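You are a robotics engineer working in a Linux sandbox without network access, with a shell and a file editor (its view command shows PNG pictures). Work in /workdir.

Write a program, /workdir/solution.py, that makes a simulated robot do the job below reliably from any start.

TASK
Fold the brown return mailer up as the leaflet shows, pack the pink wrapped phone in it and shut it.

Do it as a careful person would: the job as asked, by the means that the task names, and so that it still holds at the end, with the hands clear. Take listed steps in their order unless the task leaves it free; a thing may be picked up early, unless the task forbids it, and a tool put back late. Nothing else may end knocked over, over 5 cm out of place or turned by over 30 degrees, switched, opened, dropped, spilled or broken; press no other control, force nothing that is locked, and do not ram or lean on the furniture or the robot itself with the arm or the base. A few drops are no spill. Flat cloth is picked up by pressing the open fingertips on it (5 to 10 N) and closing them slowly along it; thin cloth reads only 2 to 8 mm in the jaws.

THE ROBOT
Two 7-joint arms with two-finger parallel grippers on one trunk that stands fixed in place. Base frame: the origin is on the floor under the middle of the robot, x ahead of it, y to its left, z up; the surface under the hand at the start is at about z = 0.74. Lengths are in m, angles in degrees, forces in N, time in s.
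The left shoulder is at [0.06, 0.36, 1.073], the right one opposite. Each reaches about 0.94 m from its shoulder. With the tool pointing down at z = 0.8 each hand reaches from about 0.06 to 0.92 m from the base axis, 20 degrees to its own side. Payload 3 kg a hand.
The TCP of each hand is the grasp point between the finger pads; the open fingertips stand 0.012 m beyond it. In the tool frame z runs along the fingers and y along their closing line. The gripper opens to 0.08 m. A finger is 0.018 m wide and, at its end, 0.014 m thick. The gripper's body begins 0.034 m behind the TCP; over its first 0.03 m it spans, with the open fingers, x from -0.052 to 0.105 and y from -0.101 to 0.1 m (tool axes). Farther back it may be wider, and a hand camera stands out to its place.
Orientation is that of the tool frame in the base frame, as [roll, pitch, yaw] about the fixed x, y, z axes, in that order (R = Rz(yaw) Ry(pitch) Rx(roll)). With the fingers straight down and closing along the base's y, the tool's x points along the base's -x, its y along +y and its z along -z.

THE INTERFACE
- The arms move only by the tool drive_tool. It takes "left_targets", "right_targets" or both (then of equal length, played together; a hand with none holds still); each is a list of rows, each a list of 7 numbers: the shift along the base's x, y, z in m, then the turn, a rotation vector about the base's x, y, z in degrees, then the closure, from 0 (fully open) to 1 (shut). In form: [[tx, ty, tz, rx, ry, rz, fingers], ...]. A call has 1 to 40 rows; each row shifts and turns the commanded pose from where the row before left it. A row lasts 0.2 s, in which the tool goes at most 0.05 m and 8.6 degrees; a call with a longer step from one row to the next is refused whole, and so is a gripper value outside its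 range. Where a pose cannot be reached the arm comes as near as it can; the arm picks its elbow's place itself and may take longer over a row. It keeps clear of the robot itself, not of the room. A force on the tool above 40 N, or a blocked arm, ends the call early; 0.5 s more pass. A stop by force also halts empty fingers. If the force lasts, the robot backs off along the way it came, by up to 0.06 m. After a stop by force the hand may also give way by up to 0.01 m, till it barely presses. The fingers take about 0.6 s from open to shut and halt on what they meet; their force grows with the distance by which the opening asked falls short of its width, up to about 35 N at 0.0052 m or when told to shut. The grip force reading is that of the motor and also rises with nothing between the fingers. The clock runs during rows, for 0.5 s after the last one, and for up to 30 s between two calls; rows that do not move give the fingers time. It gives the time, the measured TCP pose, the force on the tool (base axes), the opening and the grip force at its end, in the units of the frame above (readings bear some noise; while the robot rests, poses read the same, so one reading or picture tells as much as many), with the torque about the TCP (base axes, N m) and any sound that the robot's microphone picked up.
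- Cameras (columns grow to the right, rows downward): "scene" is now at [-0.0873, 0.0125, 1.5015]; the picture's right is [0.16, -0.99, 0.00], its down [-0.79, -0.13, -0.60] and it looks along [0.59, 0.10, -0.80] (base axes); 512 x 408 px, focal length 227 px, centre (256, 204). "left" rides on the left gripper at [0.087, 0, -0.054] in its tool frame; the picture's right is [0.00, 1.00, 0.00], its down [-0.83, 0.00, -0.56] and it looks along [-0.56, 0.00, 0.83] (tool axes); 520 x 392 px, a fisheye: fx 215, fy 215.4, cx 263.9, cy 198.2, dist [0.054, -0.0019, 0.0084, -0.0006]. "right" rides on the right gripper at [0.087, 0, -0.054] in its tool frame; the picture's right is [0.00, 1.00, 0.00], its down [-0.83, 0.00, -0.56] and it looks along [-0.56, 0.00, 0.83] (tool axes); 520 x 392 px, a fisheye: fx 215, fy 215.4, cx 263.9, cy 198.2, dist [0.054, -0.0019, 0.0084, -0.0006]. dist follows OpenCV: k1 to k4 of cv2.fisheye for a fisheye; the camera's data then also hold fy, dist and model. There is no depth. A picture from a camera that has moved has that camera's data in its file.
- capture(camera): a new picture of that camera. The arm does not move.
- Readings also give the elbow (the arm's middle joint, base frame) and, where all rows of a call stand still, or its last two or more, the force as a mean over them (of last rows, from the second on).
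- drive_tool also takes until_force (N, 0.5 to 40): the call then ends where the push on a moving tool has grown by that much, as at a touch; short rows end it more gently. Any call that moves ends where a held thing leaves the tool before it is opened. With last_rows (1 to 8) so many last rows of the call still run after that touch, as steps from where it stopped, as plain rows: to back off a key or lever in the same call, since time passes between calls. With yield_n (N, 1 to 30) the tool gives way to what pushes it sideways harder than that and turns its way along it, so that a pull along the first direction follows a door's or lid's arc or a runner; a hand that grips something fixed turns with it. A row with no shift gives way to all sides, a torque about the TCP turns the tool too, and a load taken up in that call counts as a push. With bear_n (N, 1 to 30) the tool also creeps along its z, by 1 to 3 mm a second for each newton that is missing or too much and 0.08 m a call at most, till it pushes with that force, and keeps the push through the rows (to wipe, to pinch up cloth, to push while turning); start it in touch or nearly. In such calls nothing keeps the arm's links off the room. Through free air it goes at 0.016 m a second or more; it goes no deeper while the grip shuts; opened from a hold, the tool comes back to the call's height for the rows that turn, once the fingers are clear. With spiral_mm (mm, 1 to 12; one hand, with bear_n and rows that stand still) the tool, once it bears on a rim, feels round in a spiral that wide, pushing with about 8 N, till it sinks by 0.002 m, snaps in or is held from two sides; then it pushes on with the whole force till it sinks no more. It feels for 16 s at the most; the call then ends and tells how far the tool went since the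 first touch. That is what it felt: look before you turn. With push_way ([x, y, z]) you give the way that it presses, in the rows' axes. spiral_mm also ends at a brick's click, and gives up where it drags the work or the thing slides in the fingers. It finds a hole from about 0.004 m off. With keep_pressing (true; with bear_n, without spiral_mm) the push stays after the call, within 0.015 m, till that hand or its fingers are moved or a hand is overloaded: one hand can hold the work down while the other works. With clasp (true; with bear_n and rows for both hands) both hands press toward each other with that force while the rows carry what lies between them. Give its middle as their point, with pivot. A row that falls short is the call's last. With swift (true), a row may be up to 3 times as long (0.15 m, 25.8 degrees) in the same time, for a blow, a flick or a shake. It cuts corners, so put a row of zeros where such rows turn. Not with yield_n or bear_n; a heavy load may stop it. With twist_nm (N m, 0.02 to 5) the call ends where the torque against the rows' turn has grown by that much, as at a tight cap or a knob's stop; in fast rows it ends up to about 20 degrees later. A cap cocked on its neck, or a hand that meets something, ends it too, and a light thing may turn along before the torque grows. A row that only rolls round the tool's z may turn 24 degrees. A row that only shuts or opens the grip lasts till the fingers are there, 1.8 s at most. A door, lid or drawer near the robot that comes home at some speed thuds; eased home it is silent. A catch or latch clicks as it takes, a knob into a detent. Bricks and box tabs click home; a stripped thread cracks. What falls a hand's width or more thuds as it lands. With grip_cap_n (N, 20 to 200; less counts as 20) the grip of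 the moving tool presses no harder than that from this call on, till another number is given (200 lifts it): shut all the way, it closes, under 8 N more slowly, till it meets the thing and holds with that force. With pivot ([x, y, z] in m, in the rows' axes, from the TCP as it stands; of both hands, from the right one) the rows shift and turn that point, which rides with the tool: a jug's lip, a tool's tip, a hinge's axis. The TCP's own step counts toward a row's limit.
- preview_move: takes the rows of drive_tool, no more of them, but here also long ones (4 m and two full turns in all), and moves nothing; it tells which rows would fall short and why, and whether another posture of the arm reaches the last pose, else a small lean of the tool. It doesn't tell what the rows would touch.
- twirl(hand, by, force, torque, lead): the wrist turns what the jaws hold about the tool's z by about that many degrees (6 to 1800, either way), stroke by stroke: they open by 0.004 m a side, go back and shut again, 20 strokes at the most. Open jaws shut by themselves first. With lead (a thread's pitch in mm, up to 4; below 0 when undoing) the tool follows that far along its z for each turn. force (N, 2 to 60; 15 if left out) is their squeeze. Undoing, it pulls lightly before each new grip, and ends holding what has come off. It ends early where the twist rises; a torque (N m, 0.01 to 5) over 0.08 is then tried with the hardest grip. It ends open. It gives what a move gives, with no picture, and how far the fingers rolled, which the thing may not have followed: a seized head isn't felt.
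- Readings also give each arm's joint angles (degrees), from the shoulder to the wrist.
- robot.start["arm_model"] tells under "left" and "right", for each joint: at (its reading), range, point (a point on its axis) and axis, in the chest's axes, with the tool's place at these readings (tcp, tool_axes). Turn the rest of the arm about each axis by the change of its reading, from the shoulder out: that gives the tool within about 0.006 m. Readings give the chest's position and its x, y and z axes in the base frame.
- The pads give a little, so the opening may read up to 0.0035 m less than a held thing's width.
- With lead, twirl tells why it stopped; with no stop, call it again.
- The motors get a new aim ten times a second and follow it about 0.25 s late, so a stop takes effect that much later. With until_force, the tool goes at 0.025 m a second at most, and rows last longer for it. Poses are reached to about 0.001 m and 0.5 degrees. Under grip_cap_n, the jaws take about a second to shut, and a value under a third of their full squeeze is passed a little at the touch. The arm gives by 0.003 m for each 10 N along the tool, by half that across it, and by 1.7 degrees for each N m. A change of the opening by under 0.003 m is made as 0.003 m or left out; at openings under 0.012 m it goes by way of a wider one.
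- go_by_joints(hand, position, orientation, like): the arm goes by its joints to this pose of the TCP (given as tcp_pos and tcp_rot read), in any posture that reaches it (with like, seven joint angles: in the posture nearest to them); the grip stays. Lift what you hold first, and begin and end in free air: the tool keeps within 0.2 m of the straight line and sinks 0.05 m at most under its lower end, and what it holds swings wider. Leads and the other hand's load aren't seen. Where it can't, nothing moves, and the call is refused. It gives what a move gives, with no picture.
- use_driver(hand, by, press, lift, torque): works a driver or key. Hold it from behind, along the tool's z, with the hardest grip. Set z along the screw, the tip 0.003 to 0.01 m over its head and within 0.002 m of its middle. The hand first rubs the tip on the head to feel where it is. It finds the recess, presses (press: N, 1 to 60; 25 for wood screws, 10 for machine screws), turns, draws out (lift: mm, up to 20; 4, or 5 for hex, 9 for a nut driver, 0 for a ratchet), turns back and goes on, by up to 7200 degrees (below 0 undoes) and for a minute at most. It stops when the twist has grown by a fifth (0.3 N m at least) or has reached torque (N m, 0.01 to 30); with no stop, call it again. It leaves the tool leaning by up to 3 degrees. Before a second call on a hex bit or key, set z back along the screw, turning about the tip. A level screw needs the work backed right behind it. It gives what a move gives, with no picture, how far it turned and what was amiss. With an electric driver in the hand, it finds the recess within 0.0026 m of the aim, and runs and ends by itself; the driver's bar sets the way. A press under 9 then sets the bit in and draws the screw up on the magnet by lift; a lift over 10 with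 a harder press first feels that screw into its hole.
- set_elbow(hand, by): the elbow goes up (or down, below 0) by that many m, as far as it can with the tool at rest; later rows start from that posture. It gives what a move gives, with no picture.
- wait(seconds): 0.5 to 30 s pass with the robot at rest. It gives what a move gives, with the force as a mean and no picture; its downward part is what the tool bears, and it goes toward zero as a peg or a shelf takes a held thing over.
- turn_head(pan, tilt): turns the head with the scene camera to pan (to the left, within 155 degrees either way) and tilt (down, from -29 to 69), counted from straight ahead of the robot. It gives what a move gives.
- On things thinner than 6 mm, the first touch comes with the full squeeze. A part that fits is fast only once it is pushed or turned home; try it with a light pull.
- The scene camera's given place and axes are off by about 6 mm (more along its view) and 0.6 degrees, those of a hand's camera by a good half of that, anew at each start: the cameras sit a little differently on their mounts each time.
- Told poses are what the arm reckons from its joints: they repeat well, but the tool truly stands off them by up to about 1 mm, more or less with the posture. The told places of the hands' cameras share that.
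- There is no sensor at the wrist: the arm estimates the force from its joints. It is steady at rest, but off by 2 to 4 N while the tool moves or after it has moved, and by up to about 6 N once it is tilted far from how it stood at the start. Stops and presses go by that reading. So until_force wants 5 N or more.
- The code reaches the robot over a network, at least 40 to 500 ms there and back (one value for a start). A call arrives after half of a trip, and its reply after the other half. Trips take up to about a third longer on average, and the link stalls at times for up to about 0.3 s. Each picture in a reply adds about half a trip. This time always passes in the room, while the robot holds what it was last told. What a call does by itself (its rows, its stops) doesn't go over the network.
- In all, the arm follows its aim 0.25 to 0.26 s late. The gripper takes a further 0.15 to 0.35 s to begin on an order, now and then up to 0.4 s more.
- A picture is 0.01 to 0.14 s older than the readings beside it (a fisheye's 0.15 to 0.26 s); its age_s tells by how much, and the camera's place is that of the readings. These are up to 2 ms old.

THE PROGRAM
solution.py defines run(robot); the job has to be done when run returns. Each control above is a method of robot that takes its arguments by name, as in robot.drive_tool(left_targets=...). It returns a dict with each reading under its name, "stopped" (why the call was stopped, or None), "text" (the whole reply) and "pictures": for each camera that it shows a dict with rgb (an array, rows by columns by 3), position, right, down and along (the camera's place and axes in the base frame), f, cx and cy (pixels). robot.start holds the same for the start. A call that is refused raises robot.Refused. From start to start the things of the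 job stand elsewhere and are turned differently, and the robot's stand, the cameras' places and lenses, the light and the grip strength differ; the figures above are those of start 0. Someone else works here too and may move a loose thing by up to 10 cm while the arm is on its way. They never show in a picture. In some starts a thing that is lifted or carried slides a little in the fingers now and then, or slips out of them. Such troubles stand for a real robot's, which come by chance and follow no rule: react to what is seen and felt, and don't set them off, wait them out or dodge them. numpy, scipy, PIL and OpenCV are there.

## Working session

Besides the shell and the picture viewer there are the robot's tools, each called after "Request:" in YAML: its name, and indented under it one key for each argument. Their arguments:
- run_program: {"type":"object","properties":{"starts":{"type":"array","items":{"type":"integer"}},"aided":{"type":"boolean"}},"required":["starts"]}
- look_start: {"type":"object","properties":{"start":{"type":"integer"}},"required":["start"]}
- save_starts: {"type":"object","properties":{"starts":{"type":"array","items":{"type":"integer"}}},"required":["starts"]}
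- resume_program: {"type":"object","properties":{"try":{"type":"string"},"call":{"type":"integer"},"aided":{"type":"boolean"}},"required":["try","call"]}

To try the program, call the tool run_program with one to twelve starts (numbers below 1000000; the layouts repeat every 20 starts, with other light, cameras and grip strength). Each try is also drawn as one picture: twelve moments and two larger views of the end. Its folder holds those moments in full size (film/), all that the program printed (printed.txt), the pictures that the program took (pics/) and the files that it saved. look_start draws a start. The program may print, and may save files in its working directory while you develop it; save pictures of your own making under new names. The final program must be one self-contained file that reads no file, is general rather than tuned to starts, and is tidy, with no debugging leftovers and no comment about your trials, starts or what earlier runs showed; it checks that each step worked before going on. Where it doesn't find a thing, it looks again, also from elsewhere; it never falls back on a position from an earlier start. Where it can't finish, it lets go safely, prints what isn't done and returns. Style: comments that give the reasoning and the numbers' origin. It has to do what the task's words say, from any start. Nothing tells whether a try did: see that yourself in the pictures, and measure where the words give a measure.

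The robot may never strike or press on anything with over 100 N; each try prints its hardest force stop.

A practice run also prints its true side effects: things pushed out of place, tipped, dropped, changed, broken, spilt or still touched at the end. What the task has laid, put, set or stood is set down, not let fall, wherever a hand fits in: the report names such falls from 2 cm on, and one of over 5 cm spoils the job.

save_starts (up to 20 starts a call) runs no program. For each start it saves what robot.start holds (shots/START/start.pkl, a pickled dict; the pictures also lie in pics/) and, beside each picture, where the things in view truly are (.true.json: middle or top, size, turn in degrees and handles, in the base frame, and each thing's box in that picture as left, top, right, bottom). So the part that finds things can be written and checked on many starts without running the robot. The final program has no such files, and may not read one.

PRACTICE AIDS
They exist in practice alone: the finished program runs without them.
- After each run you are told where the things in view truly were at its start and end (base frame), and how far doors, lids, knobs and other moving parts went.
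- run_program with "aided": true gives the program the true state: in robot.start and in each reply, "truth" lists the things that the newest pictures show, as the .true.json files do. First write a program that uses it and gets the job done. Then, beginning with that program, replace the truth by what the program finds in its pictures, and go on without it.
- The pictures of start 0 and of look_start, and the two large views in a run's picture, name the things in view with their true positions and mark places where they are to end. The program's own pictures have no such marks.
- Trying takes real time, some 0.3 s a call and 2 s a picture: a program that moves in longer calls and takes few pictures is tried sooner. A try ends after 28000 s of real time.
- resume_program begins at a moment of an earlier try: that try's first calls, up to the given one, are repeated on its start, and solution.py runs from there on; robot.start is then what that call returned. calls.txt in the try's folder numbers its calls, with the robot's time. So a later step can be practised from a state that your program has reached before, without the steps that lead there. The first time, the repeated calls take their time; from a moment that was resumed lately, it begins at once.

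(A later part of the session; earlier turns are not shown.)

```bash
cd /workdir; cat src/00_head.py src/10_arms.py src/40_poses.py
```

```text
"""Fold the return mailer as its leaflet shows, pack the phone in it and shut it.

Order of work: slide the flat blank to a free spot, raise the front and back walls, turn the
blank to face the robot, fold the four ears in, roll both side walls over into their slots, lay
the phone in, crease the lid's wings and tuck flap, and shut the lid.

Lengths are in mm, angles in degrees, forces in N. Most poses are given in the box frame: its
origin lies on the table under the middle of the base panel, x runs along the long side, y toward
the lid, z up. Side +1 is the end at +x, side -1 the other.
"""
from contextlib import suppress
from itertools import zip_longest
from typing import NamedTuple

import cv2
import numpy as np
from scipy import ndimage
from scipy.optimize import least_squares
from scipy.spatial.transform import Rotation

LEFT, RIGHT = "left", "right"
HANDS = (LEFT, RIGHT)
OUTWARD = {LEFT: 1, RIGHT: -1}  # the sign of the base's y on each hand's own side
X, Y, Z = np.eye(3)


class Snag(Exception):
    """A step did not go as it should."""


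class OutOfReach(Snag):
    """An arm came only near a pose."""

    def __init__(self, hands):
        super().__init__("a pose is out of reach")
        self.hands = list(hands)


def sin(degrees):
    return np.sin(np.radians(degrees))


def cos(degrees):
    return np.cos(np.radians(degrees))


def wrap(degrees):
    return (degrees + 180) % 360 - 180


def vec(x, y, z=0.0):
    return np.array([x, y, z], float)


def spin(axis, degrees):
    """The matrix of a turn about a unit axis."""
    return Rotation.from_rotvec(np.asarray(axis, float) * degrees, degrees=True).as_matrix()


def steps(first, last, most):
    """Even values from just after first up to last, no more than most apart."""
    return np.linspace(first, last, max(1, int(np.ceil(abs(last - first) / most))) + 1)[1:]


# ---------------------------------------------------------------------------------------------
# The arms
# ---------------------------------------------------------------------------------------------

TIP = 12.4  # the fingertips stand this far beyond the TCP
HALF_FINGER = 9.0  # half of a finger's width, along the tool's x
FINGER = 14.0  # a finger's thickness, along the closing line
PAD_GIVE = 0.3  # by how much fingertips and card yield to a light touch
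OPEN = 80.0
FAST = 45.0  # mm a row; the robot allows 50
TURN = 8.0  # degrees a row; the robot allows 8.6
SHOULDERS = {hand: vec(60, 360 * OUTWARD[hand], 333) for hand in HANDS}  # z over the table
# How far the elbows swing outward about the line from shoulder to wrist. Each wrist bulges 125 mm
# toward the other arm, and this turns the bulge away.
ELBOWS = {LEFT: 42, RIGHT: 35}
PLAIN_POSTURE = (0, 0, 0, 130, 0, 55, 0)  # joint angles with the elbow up and the hand down


class Pose(NamedTuple):
    """Where a hand is to be, how wide its jaws are (None: as before) and how fast it goes there."""

    p: np.ndarray
    R: np.ndarray
    w: float = None
    speed: float = FAST

    def moved(self, shift):
        return self._replace(p=self.p + shift)

    def at_least(self, height):
        return self.moved(Z * max(height - self.p[2], 0))

    def backed(self, distance):
        """Drawn back along the fingers."""
        return self.moved(-distance * self.R[:, 2])

    def turned(self, turn, about=(0, 0, 0)):
        return self._replace(p=about + turn @ (self.p - about), R=turn @ self.R)

    def halfway_to(self, other):
        turn = Rotation.from_matrix(other.R @ self.R.T).as_rotvec()
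        return other._replace(p=(self.p + other.p) / 2, R=Rotation.from_rotvec(turn / 2).as_matrix() @ self.R)

    def away_from(self, other):
        """A degree counts as 2 mm."""
        return max(np.linalg.norm(self.p - other.p), 2 * np.degrees(Rotation.from_matrix(self.R @ other.R.T).magnitude()))

    def jaws(self, width):
        return self._replace(w=width)

    def slow(self, speed):
        return self._replace(speed=speed)


class Leg(NamedTuple):
    step: np.ndarray
    count: int
    end: Pose


def leaning(toward, degrees, camera):
    """A hand whose wrist leans that far toward a level direction, its camera on the given side."""
    z = -Z * cos(degrees) - np.asarray(toward) * sin(degrees)
    x = camera - z * (camera @ z)
    x = x / np.linalg.norm(x)
    return np.column_stack([x, np.cross(z, x), z])


def upright(camera):
    return leaning(X, 0, camera)


def touching(point, R, width, corner=0.0):
    """The pose whose fingertips are at point; corner picks their edge along the tool's x."""
    return Pose(point - R @ (corner, 0, TIP), R, width)


def descent(pose, height=22):
    """Down to a pose on the table or the card: the last 7 mm slowly, as the arm lags its aim."""
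    return [pose.moved(Z * height).slow(25), pose.moved(Z * 7).slow(8), pose.slow(2)]


class Arms:
    """Moves the hands through poses that are given in the current frame."""

    def __init__(self, robot):
        self.robot = robot
        self.reply = robot.start
        self.clicks = 0
        self.table = {hand: 740.0 for hand in HANDS}  # as each arm reckons it; set by touch
        self.set_frame(0, 0, 0)
        self.aim = {}
        for hand in HANDS:
            self.aim[hand] = self.reading(hand)

    def set_frame(self, x, y, yaw):
        self.origin, self.axes = vec(x, y), spin(Z, yaw)

    def to_base(self, hand, pose):
        return pose.turned(self.axes).moved(self.origin + Z * self.table[hand])

    def to_frame(self, hand, pose):
        return pose.moved(-self.origin - Z * self.table[hand]).turned(self.axes.T)

    def reading(self, hand):
        R = Rotation.from_euler("xyz", self.reply[hand + "_tcp_rot"], degrees=True).as_matrix()
        return Pose(np.multiply(self.reply[hand + "_tcp_pos"], 1000), R, self.width(hand))

    def aimed(self, hand):
        return self.to_frame(hand, self.aim[hand]).slow(FAST)

    def actual(self, hand):
        return self.to_frame(hand, self.reading(hand))

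    def width(self, hand):
        return 1000 * self.reply[hand + "_gripper_width"]

    def force(self, hand):
        return self.axes.T @ self.reply[hand + "_ft_force"]

    def resync(self, hand):
        """Rows are relative to the robot's own aim, which a stop sets back to where the hand is."""
        self.aim[hand] = self.reading(hand).jaws(self.aim[hand].w)

    def legs(self, hand, way):
        """For each pose of a way: the step to it as a row would give it, and the rows that it takes."""
        legs, last = [], self.aim[hand]
        for pose in way:
            pose = self.to_base(hand, pose.jaws(last.w) if pose.w is None else pose)
            shift = pose.p - last.p
            turn = Rotation.from_matrix(pose.R @ last.R.T).as_rotvec(degrees=True)
            count = max(np.linalg.norm(shift) / pose.speed, np.linalg.norm(turn) / TURN)
            legs.append(Leg(np.r_[shift / 1000, turn], max(1, int(np.ceil(count - 1e-6))), pose))
            last = pose
        return legs

    def move(self, ways, still=0):
        """Play a list of poses for each hand named, pose for pose in step; then stand still."""
        legs = {hand: self.legs(hand, way) for hand, way in ways.items()}
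        counts = [max(leg.count for leg in pair if leg) for pair in zip_longest(*legs.values())]
        rows = {}
        for hand, own in legs.items():
            rows[hand] = [[*(leg.step / count).tolist(), float(np.clip(1 - leg.end.w / OPEN, 0, 1))]
                          for leg, count in zip(own, counts) for _ in range(count)]
            rows[hand] += [[0.0] * 6 + rows[hand][-1][6:]] * (sum(counts) + still - len(rows[hand]))
        ends = {hand: own[-1].end for hand, own in legs.items()}
        for first in range(0, sum(counts) + still, 40):
            self.take(self.robot.drive_tool(
                **{hand + "_targets": own[first:first + 40] for hand, own in rows.items()}))
            if self.reply["stopped"] or "out of reach" in self.reply["text"]:
                return self.cut_short(ways, ends, still)
        self.aim.update(ends)

    def cut_short(self, ways, ends, still):
        for hand in ways:
            self.aim[hand] = self.reading(hand).jaws(ends[hand].w)
        why = self.reply["stopped"]
        if not why:
            raise OutOfReach(ways)
        # Card that gives way between closing jaws is reported as lost, though nothing was held.
        if "left the tool" not in why or max(np.linalg.norm(ends[hand].p - self.aim[hand].p) for hand in ways) > 15:
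            raise Snag(why)
        self.move({hand: [way[-1].slow(5)] for hand, way in ways.items()}, still)

    def reach(self, targets, within):
        """A move through free air, which an arm that falls short may go on with."""
        for _ in range(3):
            with suppress(OutOfReach):
                self.move({hand: [pose] for hand, pose in targets.items()}, still=2)
            targets = {hand: pose for hand, pose in targets.items() if self.actual(hand).away_from(pose) > within}
            if not targets:
                return
            for hand in targets:
                self.resync(hand)
        raise OutOfReach(targets)

    def take(self, reply):
        self.reply = reply
        self.clicks += "click" in reply["text"]

    def go(self, hand, way, still=0):
        self.move({hand: way}, still)

    def grip(self, hand, width):
        """Two more rows pass, since the jaws begin up to 0.4 s late."""
        self.go(hand, [self.aimed(hand).jaws(width)], still=2)

    def wait(self, seconds):
        self.take(self.robot.wait(seconds=seconds))

    def model(self, hand, angles):
        """By the robot's model of an arm: the tool's pose as mm, and the elbow's swing."""
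        model = self.robot.start["arm_model"][hand]
        joints, tool = np.array(model["point"]), Pose(np.array(model["tcp"]), np.transpose(model["tool_axes"]))
        for index in reversed(range(len(joints))):
            turn, about = spin(model["axis"][index], angles[index] - model["at"][index]), joints[index].copy()
            tool, joints[index:] = tool.turned(turn, about), about + (joints[index:] - about) @ turn.T
        elbow, wrist = joints[3] - joints[0], joints[4] - joints[0]
        aside = np.cross(Z, wrist)
        above = np.cross(wrist, aside) / np.linalg.norm(wrist)
        swing = OUTWARD[hand] * np.degrees(np.arctan2(elbow @ aside, elbow @ above))
        return np.r_[1000 * tool.p, 200 * tool.R.ravel()], swing

    def swing_elbow(self, hand, swing, slack):
        """With the hand in free air; in steps of 18 degrees, which keep it within 20 mm of its place."""
        angles = np.array(self.reply[hand + "_joint angles"])
        limits = np.transpose(self.robot.start["arm_model"][hand]["range"]) + [[3], [-3]]
        tool, now = self.model(hand, angles)
        # From an upper arm that leans back, the shoulder rolls over, and the elbow then cannot
        # swing in again. Only the right arm ever has to.
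        if abs(now - swing) < slack or (hand == RIGHT and angles[1] < 0):
            return
        for goal in steps(now, swing, 18):
            def error(trial):
                there, swung = self.model(hand, trial)
                return np.r_[there - tool, 0.1 * (swung - goal)]  # the swing yields at a joint's end

            like = least_squares(error, np.clip(angles, *limits), bounds=limits, max_nfev=60).x
            if np.abs(like - angles).max() < 4:
                break
            if not self.go_by_joints(hand, self.reading(hand), like):
                break
            angles = like

    def go_by_joints(self, hand, pose, like):
        """To a pose in the base frame. Tells whether the robot found a way."""
        orientation = Rotation.from_matrix(pose.R).as_euler("xyz", degrees=True)
        try:
            self.take(self.robot.go_by_joints(hand=hand, position=(pose.p / 1000).tolist(),
                                              orientation=orientation.tolist(), like=[float(a) for a in like]))
        except self.robot.Refused:
            return False
        self.resync(hand)
        return True

# ---------------------------------------------------------------------------------------------
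# Hand poses for the folds, in the box frame
# ---------------------------------------------------------------------------------------------

LID_CREASE = vec(0, HALF_WIDTH + 0.8, HALF_CARD + BACK_HEIGHT)  # with the back wall at 89 degrees
RIDGE = HALF_CARD + OUTER_HEIGHT  # height of a side wall's upper creases
TRAVEL = 220.0  # at this height the fingertips pass 20 mm over the upright lid and its tuck flap


def outer_face(crease, flat, fold, angle, radius):
    """A point on the outer face of a flap that has turned by angle from flat toward fold."""
    return (crease + radius * (flat * cos(angle) + fold * sin(angle))
            + HALF_CARD * (flat * sin(angle) - fold * cos(angle)))


def beside(point, outward, lean, width):
    """Both fingers side by side along a crease, their inner lower edge at point."""
    return touching(point, leaning(outward, lean, outward), width, -HALF_FINGER)


def one_finger(point, R, width, which, back=False, corner=0.0):
    """The finger that lies toward which has the end of its pad, or of its back, at point."""
    line = R[:, 1] * np.sign(R[:, 1] @ which)
    return touching(point - line * (width / 2 + FINGER * back), R, width, corner)


def holding(x, y, toward, lean, width):
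    """Open fingertips that pin the flat card. 7 mm of overtravel make about 18 N."""
    return touching(vec(x, y, 2 * HALF_CARD - 7), leaning(toward, lean, toward), width, HALF_FINGER)


def pinning(pose, height=22):
    """The arm is stiffer at the first touch than at rest, so the overtravel is slow."""
    return [pose.moved(Z * (height + 9)), pose.moved(Z * 11).slow(8), pose.slow(1.3)]


def sweeping(crease, outward, length, angle, lean, inset, width):
    """Fingers that fold a flap: first its edge rides up their face, then they ride on the flap."""
    if angle + lean < 90:
        point = outer_face(crease, outward, Z, angle, length) - inset * (outward * sin(lean) + Z * cos(lean))
    else:
        point = outer_face(crease, outward, Z, angle, length - inset)
    return beside(point, outward, lean, width)


def at_edge(point, outward, camera):
    """The outer finger's pad at an edge of flat card. The lean lifts the other finger over it."""
    return one_finger(point, leaning(outward, 4, camera), 46, outward)


# The blank can be clasped by its tuck and front edges or by the ends of its side flaps, in each
# case beside the notch or the tabs.
CLASPS = [[(vec(x, HALF_WIDTH + LID_FLAP), Y), (vec(x, -HALF_WIDTH - FRONT_HEIGHT), -Y)] for x in (-36, 36)]
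CLASPS.append([(vec(side * (HALF_LENGTH + SIDE_FLAP), 27), side * X) for side in SIDES])


def clasping(clasp, yaw, gap, height):
    """Both hands at opposite edges of the flat blank, turned the way that suits their last joints."""
    edges = sorted(clasp, key=lambda edge: -(spin(Z, yaw) @ edge[1])[1])
    return {hand: at_edge(edge + outward * gap + Z * height, outward, np.cross(outward, Z))
            for hand, (edge, outward) in zip(HANDS, edges)}


def prising(angle, push):
    """A pad pushed against the front edge, lifting base and front wall about the back crease."""
    radius = 2 * HALF_WIDTH + FRONT_HEIGHT - push
    return at_edge(vec(25, HALF_WIDTH - radius * cos(angle), 0.8 + radius * sin(angle)), -Y, -X)


# The hands work off the middle, so that the blocks on their bodies pass each other.
FRONT_CREASE = vec(-22, 1 - HALF_WIDTH, HALF_CARD)
BACK_CREASE = vec(-15, HALF_WIDTH, HALF_CARD)


def on_front(angle):
    # Over 26 degrees of lean the camera would meet the table, until the wall has risen.
    return sweeping(FRONT_CREASE, -Y, FRONT_HEIGHT, angle, np.interp(angle, (22, 60, 100, 140), (26, 35, 35, 26)),
                    np.interp(angle, (22, 45, 130), (7, 6, 11)), 70)


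def on_back(angle, radius=None):
    """The back wall is raised by way of the lid, which stays in line with it."""
    inset = np.interp(angle, (45, 85, 135), (9, 14, 90)) if radius is None else LID_FLAP - radius
    return sweeping(BACK_CREASE, Y, LID_FLAP, angle, np.interp(angle, (10, 30, 90, 135), (26, 45, 48, 25)),
                    inset, 70)


BACK_HOLD = holding(-160, 0, -X, 22, 72)  # on the near side flap, out of the way of the falling lid


def at_ear(side, wall, out, inward, wall_angle):
    """Shut fingers, laid nearly level to pass under the lid's wing. wall is -1 for the front.

    Their pushing edge is out from the ear's crease along x and inward from it along y.
    """
    height = 23 + HALF_FINGER * sin(58)
    crease = HALF_WIDTH + height / np.tan(np.radians(wall_angle))
    point = vec(side * (EAR_CREASE + out), wall * (crease - inward + FINGER), height)
    return touching(point, leaning(side * X, 58, Z), 0, HALF_FINGER)


def past_ear(side, wall, out, inward):
    """One finger of the open hand, thin enough to press an ear almost flat on its wall."""
    lean, height = (16, 27) if wall > 0 else (3, 12)  # at the back the hand leans away from the lid
    crease = HALF_WIDTH + 0.15 * height  # the walls stand at about 81 degrees by then
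    point = vec(side * (EAR_CREASE + out), wall * (crease - inward), height)
    return one_finger(point, leaning(-Y, lean, -Y), OPEN, -side * X, back=True, corner=-HALF_FINGER * wall)


def ear_hold(side):
    return holding(-100 * side, 0, -Y, 8, 76)


def on_front_wall(x, lean, height, width):
    """Jaws astride the standing front wall, which they will hold at 88 degrees."""
    outward = np.sign(x) * X
    return touching(vec(x, -HALF_WIDTH - 0.7, height), spin(X, 2) @ leaning(outward, lean, outward), width)


STEADYING = on_front_wall(-58, 36, 31, 44)  # leans out of the way of the hand with the phone


def under_side(side, angle):
    return sweeping(vec(side * HALF_LENGTH, -22, HALF_CARD), side * X, SIDE_FLAP, angle,
                    np.interp(angle, (10, 35), (26, 35)), np.interp(angle, (10, 30), (11, 12)), 0)


def raising_side(side, angle):
    """The back of the inner finger bears 10 mm under the side flap's edge."""
    outward, lean = side * X, np.interp(angle, (20, 50, 80), (15, 12, 0))
    edge = outer_face(vec(side * HALF_LENGTH, 0, HALF_CARD), outward, Z, angle, SIDE_FLAP)
    point = edge - 10 * (outward * sin(lean) + Z * cos(lean))
    return one_finger(point, leaning(outward, lean, -Y), 44, -outward, back=True)


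def rolling_side(side, angle):
    """The same finger lays the flap's upper part over the ears."""
    radius = TOP_WIDTH + np.interp(angle, (50, 90), (32, 41))
    point = outer_face(vec(side * HALF_LENGTH, 0, RIDGE), Z, -side * X, angle, radius)
    return one_finger(point, upright(-Y), 44, -side * X, back=True)


def astride_side(side, x, height, width):
    """Jaws astride the side wall, the inner finger's pad at x."""
    return one_finger(vec(side * x, 0, height), upright(-Y), width, -side * X)


def on_lid_top(side, lid, width, above=0):
    """Jaws over the flat tuck flap, down to the lid, at the end whose wing is to be folded."""
    pose = touching(LID_CREASE + vec(55 * side, 0, LID_DEPTH - 2 + above), leaning(-side * X, 4, -side * X), width)
    return pose.turned(spin(X, lid), LID_CREASE)


def at_wing(side, point, width, back=False):
    """The hand comes in nearly level from the side, astride the upright lid's edge."""
    return one_finger(LID_CREASE + point + Z * 70.5, leaning(side * X, 70, -Z), width, -Y, back, -HALF_FINGER)


def folding_wing(side, angle, radius, width=50):
    """The front finger pushes the wing round with its back, and past 90 degrees with its pad."""
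    return at_wing(side, outer_face(side * WING_CREASE * X, side * X, -Y, angle, radius), width, angle <= 90)


def folding_tuck(side, angle, radius):
    """As for a wing, from above, by the hand that is not at that side's wing."""
    point = outer_face(LID_CREASE + vec(25 * side, 0, LID_DEPTH), Z, -Y, angle, radius)
    return one_finger(point, upright(-side * X), 50, -Y, angle <= 90)


def drawing_lid(lid, tuck, gap=-1.5):
    """Fingertips on the bent tuck flap, 8 mm past its crease, draw the lid forward and down."""
    R = leaning(-Y, np.clip(lid - 35, 0, 28), -Y)
    up, back = spin(X, lid) @ Z, spin(X, lid) @ Y
    normal = spin(X, lid + tuck) @ Y
    point = outer_face(LID_CREASE + LID_DEPTH * up, up, -back, tuck, 8)
    return touching(point + normal * (gap + HALF_FINGER * abs(R[:, 0] @ normal)), R, 60)


def before_tuck(point):
    return beside(point, -Y, 28, 60)


def on_tuck(opening, angle, radius=29):
    """The fingers on the tuck flap, bent by angle, of a lid that stands that far open."""
    along, down = spin(X, 90 - opening) @ Z, -spin(X, 90 - opening) @ Y
    return before_tuck(outer_face(LID_CREASE + LID_DEPTH * along, along, down, angle, radius))


def hooking(hand, opening, lean=36, width=59):
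    """One finger behind the back wall, the other on the lid, so that the pushes balance."""
    reach = width * cos(lean) - 1.2
    point = LID_CREASE + vec(0, -reach, reach * np.tan(np.radians(opening)) + HALF_CARD / cos(opening))
    return one_finger(point, leaning(Y, lean, -OUTWARD[hand] * X), width, -Y)


def on_phone(phone, camera, width=OPEN, height=10):
    """Jaws across the phone, in the frame in which it is given."""
    return touching(phone.middle + Z * height, upright(camera), width)


def hand_at(side):
    """With the box facing the robot, its +x end lies to the robot's right."""
    return RIGHT if side > 0 else LEFT
```

```bash
cd /workdir; cat src/60_watch.py src/90_run.py; cat dev/job.py dev/hook.py
```

```text
# ---------------------------------------------------------------------------------------------
# Keeping track of the mailer and the phone
# ---------------------------------------------------------------------------------------------

# In the base frame: over the leaflets' 265 mm, and out of the head camera's view of the work.
REST = {hand: Pose(vec(430, 380 * OUTWARD[hand], 335), upright(OUTWARD[hand] * Y), OPEN) for hand in HANDS}
PLACE = {"x": 15.0, "y": 15.0, "yaw": 6.0}  # prior standard deviations of the mailer's pose
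CAMERAS = ("scene", LEFT, RIGHT)
HEAD_PAN, HEAD_TILT = 8, 56  # toward the middle of both arms' reach


def lookouts(swing):
    """Both hands over the mailer, their cameras swung from the outside toward the robot."""
    cameras = {hand: spin(Z, OUTWARD[hand] * swing) @ Y * OUTWARD[hand] for hand in HANDS}
    return {hand: Pose(vec(0, 160 * OUTWARD[hand], TRAVEL), leaning(camera, 12, camera), OPEN)
            for hand, camera in cameras.items()}


def apart(state, other):
    """How far two poses of the mailer differ; a degree counts as 3 mm, as at its rim."""
    return max(np.hypot(state["x"] - other["x"], state["y"] - other["y"]), 3 * abs(wrap(state["yaw"] - other["yaw"])))


class Watch:
    """Finds the mailer and the phone, and keeps the arms' frame on the mailer."""

    def __init__(self, robot):
        self.robot, self.arms = robot, Arms(robot)
        self.mounts = {camera: np.zeros(6) for camera in CAMERAS}
        self.table = self.box = self.phone = None
        self.loose = set()  # the creases that may have turned since the last look
        self.views = []

    def capture(self, cameras=CAMERAS):
        hands = {hand: self.arms.reading(hand) for hand in HANDS}
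        self.views = [View(camera, self.robot.capture(camera=camera)["pictures"][camera], hands, self.mounts)
                      for camera in cameras]
        return self.views

    def believe(self, state):
        self.box = state
        self.arms.set_frame(state["x"], state["y"], state["yaw"])

    def expect(self, angles):
        """Note what a step should make of these creases, for the next look to check."""
        self.box = dict(self.box, **angles)
        self.loose |= set(angles)

    def fly(self, targets):
        """An arm that falls short may be caught in a poor posture; it starts afresh from its rest."""
        arms = self.arms
        try:
            self.fly_by_stages(targets)
        except OutOfReach as short:
            for hand in short.hands:
                with suppress(OutOfReach):  # going by its joints, it may sink by 50 mm
                    arms.go(hand, [self.aloft(hand, arms.aimed(hand).at_least(TRAVEL + 50))])
                arms.go_by_joints(hand, REST[hand].moved(Z * arms.table[hand]), PLAIN_POSTURE)
            self.fly_by_stages(targets)

    def fly_by_stages(self, targets):
        """Straight up, across over the lid, and straight down.

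        The robot moves its joints as little as it can, so the elbows drift by up to 70 degrees on
        such a way. They are swung out again between its stages.
        """
        arms = self.arms
        up = {hand: self.aloft(hand, arms.aimed(hand)) for hand in targets}
        over = {hand: self.aloft(hand, target) for hand, target in targets.items()}
        stages = [up, over, targets]
        if max(up[hand].away_from(over[hand]) for hand in targets) > 150:
            stages.insert(1, {hand: self.aloft(hand, up[hand].halfway_to(over[hand])) for hand in targets})
        for stage in stages:
            if stage is over or max(pose.away_from(arms.aimed(hand)) for hand, pose in stage.items()) > 1:
                for hand in targets:
                    arms.swing_elbow(hand, ELBOWS[hand], 14)
                arms.reach(stage, 2.5 if stage is targets else 30)

    def aloft(self, hand, pose):
        """At the height for travel, and shifted by the least that leaves it within the arm's reach."""
        arms, pose, shifts = self.arms, pose.at_least(TRAVEL), square(150, 10)
        margin = arm_margin(hand, pose.turned(arms.axes), arms.origin + shifts)
        return pose.moved(shifts[np.argmax(np.minimum(margin, 8) - 0.2 * np.linalg.norm(shifts, axis=1))] @ arms.axes)

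    def fly_in_base(self, targets):
        self.fly({hand: self.arms.to_frame(hand, pose.moved(Z * self.arms.table[hand]))
                  for hand, pose in targets.items()})

    def rest(self, hands=HANDS):
        self.fly_in_base({hand: REST[hand] for hand in hands})

    def look_out(self, swing):
        poses = lookouts(swing)
        middle = rim(self.box)[0].mean(0)
        origin = self.table.best_spot(Needs(0, np.zeros((0, 3)), list(poses.items()), []),
                                      vec(max(middle[0], 400), middle[1]))
        self.fly_in_base({hand: pose.moved(origin) for hand, pose in poses.items()})
        return self.capture()

    def survey(self):
        """Find the blank, the phone and the free part of the table, and calibrate the cameras."""
        arms = self.arms
        # The hands may start over a leaflet, so they draw back before they turn.
        arms.set_frame(0, 0, 0)
        arms.reach({hand: arms.aimed(hand)._replace(p=vec(430, arms.aimed(hand).p[1], 335)) for hand in HANDS}, 30)
        arms.reach(REST, 30)
        wide = self.find_blank()
        near = self.look_out(0)
        self.believe(fit(near, self.box, PLACE).state)
        self.feel_table()
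        near += self.look_out(90)
        for mount in self.mounts.values():
            mount[:] = 0
        height = np.mean(list(arms.table.values()))
        result = fit(wide + near, dict(self.box, z=height), PLACE, (10, 7, 5, 3, 3, 3, 3), calibrate=True)
        if result.support() < 0.7:
            raise Snag("the blank was moved while it was being measured")
        self.believe(result.state)
        self.map_table(wide + near)

    def find_blank(self):
        views, height = [], self.arms.table[LEFT]
        for pan in (HEAD_PAN, 40, -25):
            self.arms.take(self.robot.turn_head(pan=pan, tilt=HEAD_TILT))
            views += self.capture()
            table = Table(views, height)
            cells = table.cells[::2, ::2][table.things[::2, ::2]]
            cells = cells[views[-3].sample(views[-3].evidence, views[-3].pixels(cells + Z * height)[None])[0] > 0]
            if not len(cells):
                continue
            # The blank fits into its own outline fairly well in three ways, so its edges must decide.
            guesses = [search(views, flat_blank(0, 0, 0, height), cells, sector + np.arange(-12, 13, 6))
                       for sector in range(0, 360, 30)]
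            state = max((fit(views, guess, PLACE, (10, 10, 7, 5)) for guess in guesses), key=Fit.support).state
            result = fit(views, state, PLACE, (10, 7, 5, 3, 3, 3), calibrate=True)
            self.phone = find_phone(views, height)
            if result.support() > 0.6 and self.phone:
                self.believe(result.state)
                self.map_table(views)
                return views
        raise Snag("the flat mailer and the phone are not both to be seen")

    def map_table(self, views):
        self.table = Table(views, self.box["z"])
        self.table.disregard(np.split(rim(self.box)[0], RIM_STARTS), 12)
        self.table.disregard([self.phone.outline()], 20)

    def feel_table(self):
        """Each arm errs by a millimetre, a third of the card's edge; so each touches the card."""
        arms = self.arms
        # On the base and the lid, or on the two side flaps, whichever lie more side by side.
        pair = (vec(0, -40), vec(0, 180)) if abs(cos(self.box["yaw"])) > 0.7 else (vec(-120, 0), vec(120, 0))
        poses = {}
        for hand, point in zip(HANDS, sorted(pair, key=lambda point: -(arms.axes @ point)[1])):
            outward = np.sign(point - np.mean(pair, axis=0))
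            poses[hand] = touching(point + 2 * HALF_CARD * Z, leaning(outward, 8, outward), 0, HALF_FINGER)
        self.hover({hand: pose.moved(Z * 60) for hand, pose in poses.items()})
        arms.move({hand: [pose.moved(Z * 20).slow(20)] for hand, pose in poses.items()})
        for height in np.arange(7.5, -16, -2.5):
            arms.move({hand: [pose.moved(Z * height).slow(4)] for hand, pose in poses.items()}, still=1)
            felt = {hand: arms.actual(hand).p[2] - pose.p[2] for hand, pose in poses.items()}
            if min(felt.values()) > height + 2:
                for hand in HANDS:
                    arms.table[hand] += felt[hand] + PAD_GIVE
                return
        raise Snag("the fingers do not meet the card")

    def locate(self, views):
        """Fit the mailer from where it should be, or else from ever farther round about."""
        spread = dict(PLACE, **{crease: 15.0 if crease in self.loose else 2.0 for crease in CREASES})
        loose = [crease for crease in CREASES if crease in self.loose]
        for reach, sectors in ((40, [0]), (140, [0, -30, 30]), (210, range(0, 360, 30))):
            guesses = [search(views, self.box, square(reach, reach / 14), sector + np.arange(-12, 13, 3))
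                       for sector in sectors]
            state = max((fit(views, guess, PLACE, (10, 7)) for guess in guesses), key=Fit.support).state
            result = fit(views, scan(views, state, loose), spread)
            if result.support() > 0.7:
                return result
        return None

    def look(self):
        for swing in (0, 60):
            result = self.locate(self.look_out(swing))
            if result:
                self.believe(result.state)
                self.loose.clear()
                self.phone = find_phone(self.views, self.box["z"]) or self.phone
                return
        raise Snag("the mailer is not to be seen where it should be")

    def seek_phone(self):
        """With the right hand high and out of the way; the head turns back afterwards."""
        self.rest([RIGHT])
        for pan in (HEAD_PAN, -25, 40):
            self.arms.take(self.robot.turn_head(pan=pan, tilt=HEAD_TILT))
            phone = find_phone(self.capture(), self.box["z"])
            if phone:
                break
        self.arms.take(self.robot.turn_head(pan=HEAD_PAN, tilt=HEAD_TILT))
        if phone is None:
            raise Snag("the phone is not to be seen")
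        return phone

    def hover(self, targets, **elbows):
        """Fly from high up to just short of the card, and set the elbows for the work there."""
        self.fly(targets)
        for hand in targets:
            self.arms.swing_elbow(hand, elbows.get(hand, ELBOWS[hand]), 6)

    def approach(self, targets, **elbows):
        """Hover, and make sure from close by that the mailer is still there."""
        self.hover(targets, **elbows)
        result = fit(self.capture(), self.box, dict(x=3.0, y=3.0, yaw=1.0), (7, 5, 3, 3))
        if result.support() < 0.5 or apart(result.state, self.box) > 6:
            raise Snag("the mailer has been moved")
        self.believe(result.state)

    def carry(self, poses, way, speed, turn):
        """Take hands that hold the mailer along poses (x, y, yaw) of it, at mm and degrees a row."""
        places = [np.array([self.box["x"], self.box["y"], self.box["yaw"]])]
        for place in way:
            change = place - places[-1]
            change[2] = wrap(change[2])
            count = int(np.ceil(max(np.hypot(*change[:2]) / speed, abs(change[2]) / turn)))
            places += list(places[-1] + np.outer(np.arange(1, count + 1) / max(count, 1), change))
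        self.arms.set_frame(0, 0, 0)
        self.box = dict(self.box, **dict(zip(PLACE, places[-1])))
        try:
            self.arms.move({hand: [pose.turned(spin(Z, yaw)).moved(vec(x, y)) for x, y, yaw in places]
                            for hand, pose in poses.items()})
        finally:
            self.believe(self.box)


def run(robot):
    job = Job(robot)
    try:
        job.run()
    except (Snag, robot.Refused) as snag:
        job.let_go()
        print(f"Not done: could not {job.undone} ({snag}), nor do the steps after it.")
        return
    print("The mailer is folded, with the phone in it, and shut.")
# ---- development runner ----
import pickle, base64, zlib, traceback
TN={'base':'base','front':'fwall','back':'bwall','lid':'lid','tuck':'tuck'}
for s_,n_ in((1,'R'),(-1,'L')):
    for a_,b_ in(('outer','out'),('top','top'),('inner','inn'),('front ear','fear'),('back ear','bear'),('wing','wing')): TN[named(a_,s_)]=n_+b_
def truestate(T,box):
    m=T['brown return mailer']; s=dict(box,x=1000*m['centre'][0],y=1000*m['centre'][1],yaw=m['yaw'])
    for k,n in TN.items():
        if n in T and 'now' in T[n]: s[k]=T[n]['now']
    s['base']=max(0,np.degrees(np.arcsin(np.clip((1000*m['centre'][2]-741.4)/51.5,-1,1))))
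    if s['base']<1.5: s['base']=0
    s['back']-=s['base']; d=spin(Z,s['yaw'])@Y*51.5*(1-cos(s['base'])); s['x']-=d[0]; s['y']-=d[1]
    return s
CHEAT=False; STOP=None; RESUME=None; TRACE=False; RELOOK=False
class Dev(Job):
    def look(self):
        loose=set(self.loose)
        try: super().look()
        except Snag as e:
            print('  look failed',e)
            if not CHEAT: raise
        T=self.robot.T; b=self.box
        if 'brown return mailer' in T:
            t=truestate(T,b)
            KEY={3:['front'],4:['back'],6:ears_of(1),7:ears_of(-1),11:['wing +1'],12:['wing -1','tuck'],13:['lid']}.get(self.stage,[])
            print(' %d:n%d'%(self.stage,self.robot.n-1+self.n0),fi([b[k] for k in PLACE]),'err '+fi([b['x']-t['x'],b['y']-t['y'],wrap(b['yaw']-t['yaw'])],1) if apart(b,t)>2.5 else '','s%.2f'%self.support if self.support<.8 else '',
                  ' '.join('%s=%d/%d'%(TN[k],round(b[k]),round(t[k])) for k in CREASES if k in KEY or abs(b[k]-t[k])>(12 if self.stage>7 else 6)),end=';')
            if CHEAT and (apart(b,t)>4 or max(abs(b[k]-t[k]) for k in CREASES)>8): self.believe(t); self.loose.clear(); print('   cheat')
        else: print('  look n%d t%.0f'%(self.robot.n-1,self.arms.reply['t']),fi([b[k] for k in PLACE]),'s%.2f'%self.support,' '.join('%s=%d'%(TN[k],round(b[k])) for k in CREASES if k in loose))
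        if TRACE: print('   ',jt(self.arms))
        self.snap()
    support=0
    def locate(self,views):
        self.dump('locate',views); r=super().locate(views); self.support=r.support() if r else 0; return r
    def dump(self,tag,views):
        with open('looks.pkl','ab') as f: pickle.dump(dict(tag=tag,n=self.robot.n-1,box=self.box,loose=set(self.loose),mounts={k:v.copy() for k,v in self.mounts.items()}),f)
    def approach(self,targets,**kw):
        b=self.box
        try: super().approach(targets,**kw)
        finally: self.dump('approach',self.views)
        if 'brown return mailer' in self.robot.T:
            t=truestate(self.robot.T,b); e=lambda b:fi([b['x']-t['x'],b['y']-t['y'],wrap(b['yaw']-t['yaw'])],1)
            if apart(self.box,t)>3: print('  glance',e(b),'->',e(self.box),end=';')
    def snap(self):
        d={k:v for k,v in self.__dict__.items() if k not in('robot','arms','views','table','spots','phone')}
        d=dict(job=d,table=self.table.__dict__,phone=tuple(self.phone),spots=[(n.yaw,len(n.hands),o) for n,o in self.spots],arms=dict(table=self.arms.table,aim={h:tuple(p) for h,p in self.arms.aim.items()}))
        d['table']={k:v for k,v in d['table'].items() if k in('things','top','shape')}
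        pickle.dump(d,open('snap_%d.pkl'%(self.robot.n-1+self.n0),'wb'))
    n0=0
    def restore(self,d):
        self.__dict__.update(d['job']); self.box.setdefault('base',0.0); self.phone=Phone(*d['phone']); self.believe(self.box)
        tb=self.table=Table.__new__(Table); tb.__dict__.update(d['table']); tb.cells=block_points(tb.CORNER,tb.FAR_CORNER,tb.CELL).reshape(*tb.shape,3); tb.inside=tb.signed_distance(tb.top); tb.disregard([vec(0,-750)[None]],1)
        N={(n.yaw,len(n.hands)):n for n in(wall_needs(),side_needs(),lid_needs())}; self.spots=[(N[y,k],o) for y,k,o in d['spots']]
        self.arms.table=d['arms']['table']; self.arms.aim={h:Pose(*p) for h,p in d['arms']['aim'].items()}
    def until(self,what,done,step,**kw):
        self.stage=getattr(self,'stage',0)+1
        if self.stage<self.skip: return
        if STOP and self.stage>STOP: raise SystemExit
        super().until(what,done,step,**kw)
        if self.stage==1: print('  spots',[fi(o[:2]) for n,o in self.spots],'tab',fi(self.arms.table.values(),1)); self.snap()
    skip=0
def run(robot):
    robot=Spy(robot); job=Dev(robot)
    if RESUME:
        d=pickle.loads(zlib.decompress(base64.b64decode(RESUME[1]))); job.restore(d); job.skip=job.stage; job.stage=0; job.n0=RESUME[0]
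        k=3-len(job.spots); job.spots=[job.spots[0]]*k+job.spots
    try:
        if RESUME and RELOOK: job.look()
        job.run(); print('DONE')
    except SystemExit: pass
    except (Snag,robot.Refused) as e: print('NOT DONE',job.undone,e); job.let_go()
    except Exception: print(traceback.format_exc()[-900:])
    pass
# ---- development hooks (not part of the solution) ----
import json
np.set_printoptions(precision=1,suppress=True,linewidth=200)
SHORT={'left ':'L','right ':'R','front ':'f','back ':'b','outer wall':'out','inner wall':'inn','wall top':'top','lid wing':'wing','tuck flap':'tuck'}
def short(n):
    n=n.replace('brown return mailer ','')
    for k,v in SHORT.items(): n=n.replace(k,v)
    return n
def fi(v,d=0): return ','.join('%.*f'%(d,x) for x in v)
SPLIT={}
class Spy:
    def __init__(s,r):
        s.r=r; s.start=r.start; s.Refused=r.Refused; s.T={}; s.n=0; s.note(r.start,'start',{})
    def note(s,d,name,kw):
        for t in d.get('truth',[]): s.T[short(t['name'])]=t
        e={k:v for k,v in d.items() if k not in('pictures','text','arm_model')}; e['call']=name; e['n']=s.n; s.n+=1
        if 'camera' in kw: e['camera']=kw['camera']
        e['extra']=[l for l in d.get('text','').split('\n') if l and not l.startswith(('t:','left_','right_','chest','head','stops so far','sound: none'))]
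        with open('log.jsonl','a') as f: f.write(json.dumps(e,default=lambda o:np.asarray(o).tolist())+'\n')
    def __getattr__(s,name):
        def call(**kw):
            if name=='drive_tool' and s.n in SPLIT:
                k=SPLIT[s.n]; N=len(kw.get('left_targets') or kw['right_targets'])
                for i in range(0,N,k):
                    d=s.r.drive_tool(**{a:(b[i:i+k] if a.endswith('targets') else b) for a,b in kw.items()}); s.note(d,name,kw)
                    if d['stopped']: break
                return d
            d=getattr(s.r,name)(**kw); s.note(d,name,kw); return d
        return call
def jt(a): return 'q '+fi(a.reply['left_joint angles'])+' | '+fi(a.reply['right_joint angles'])
```

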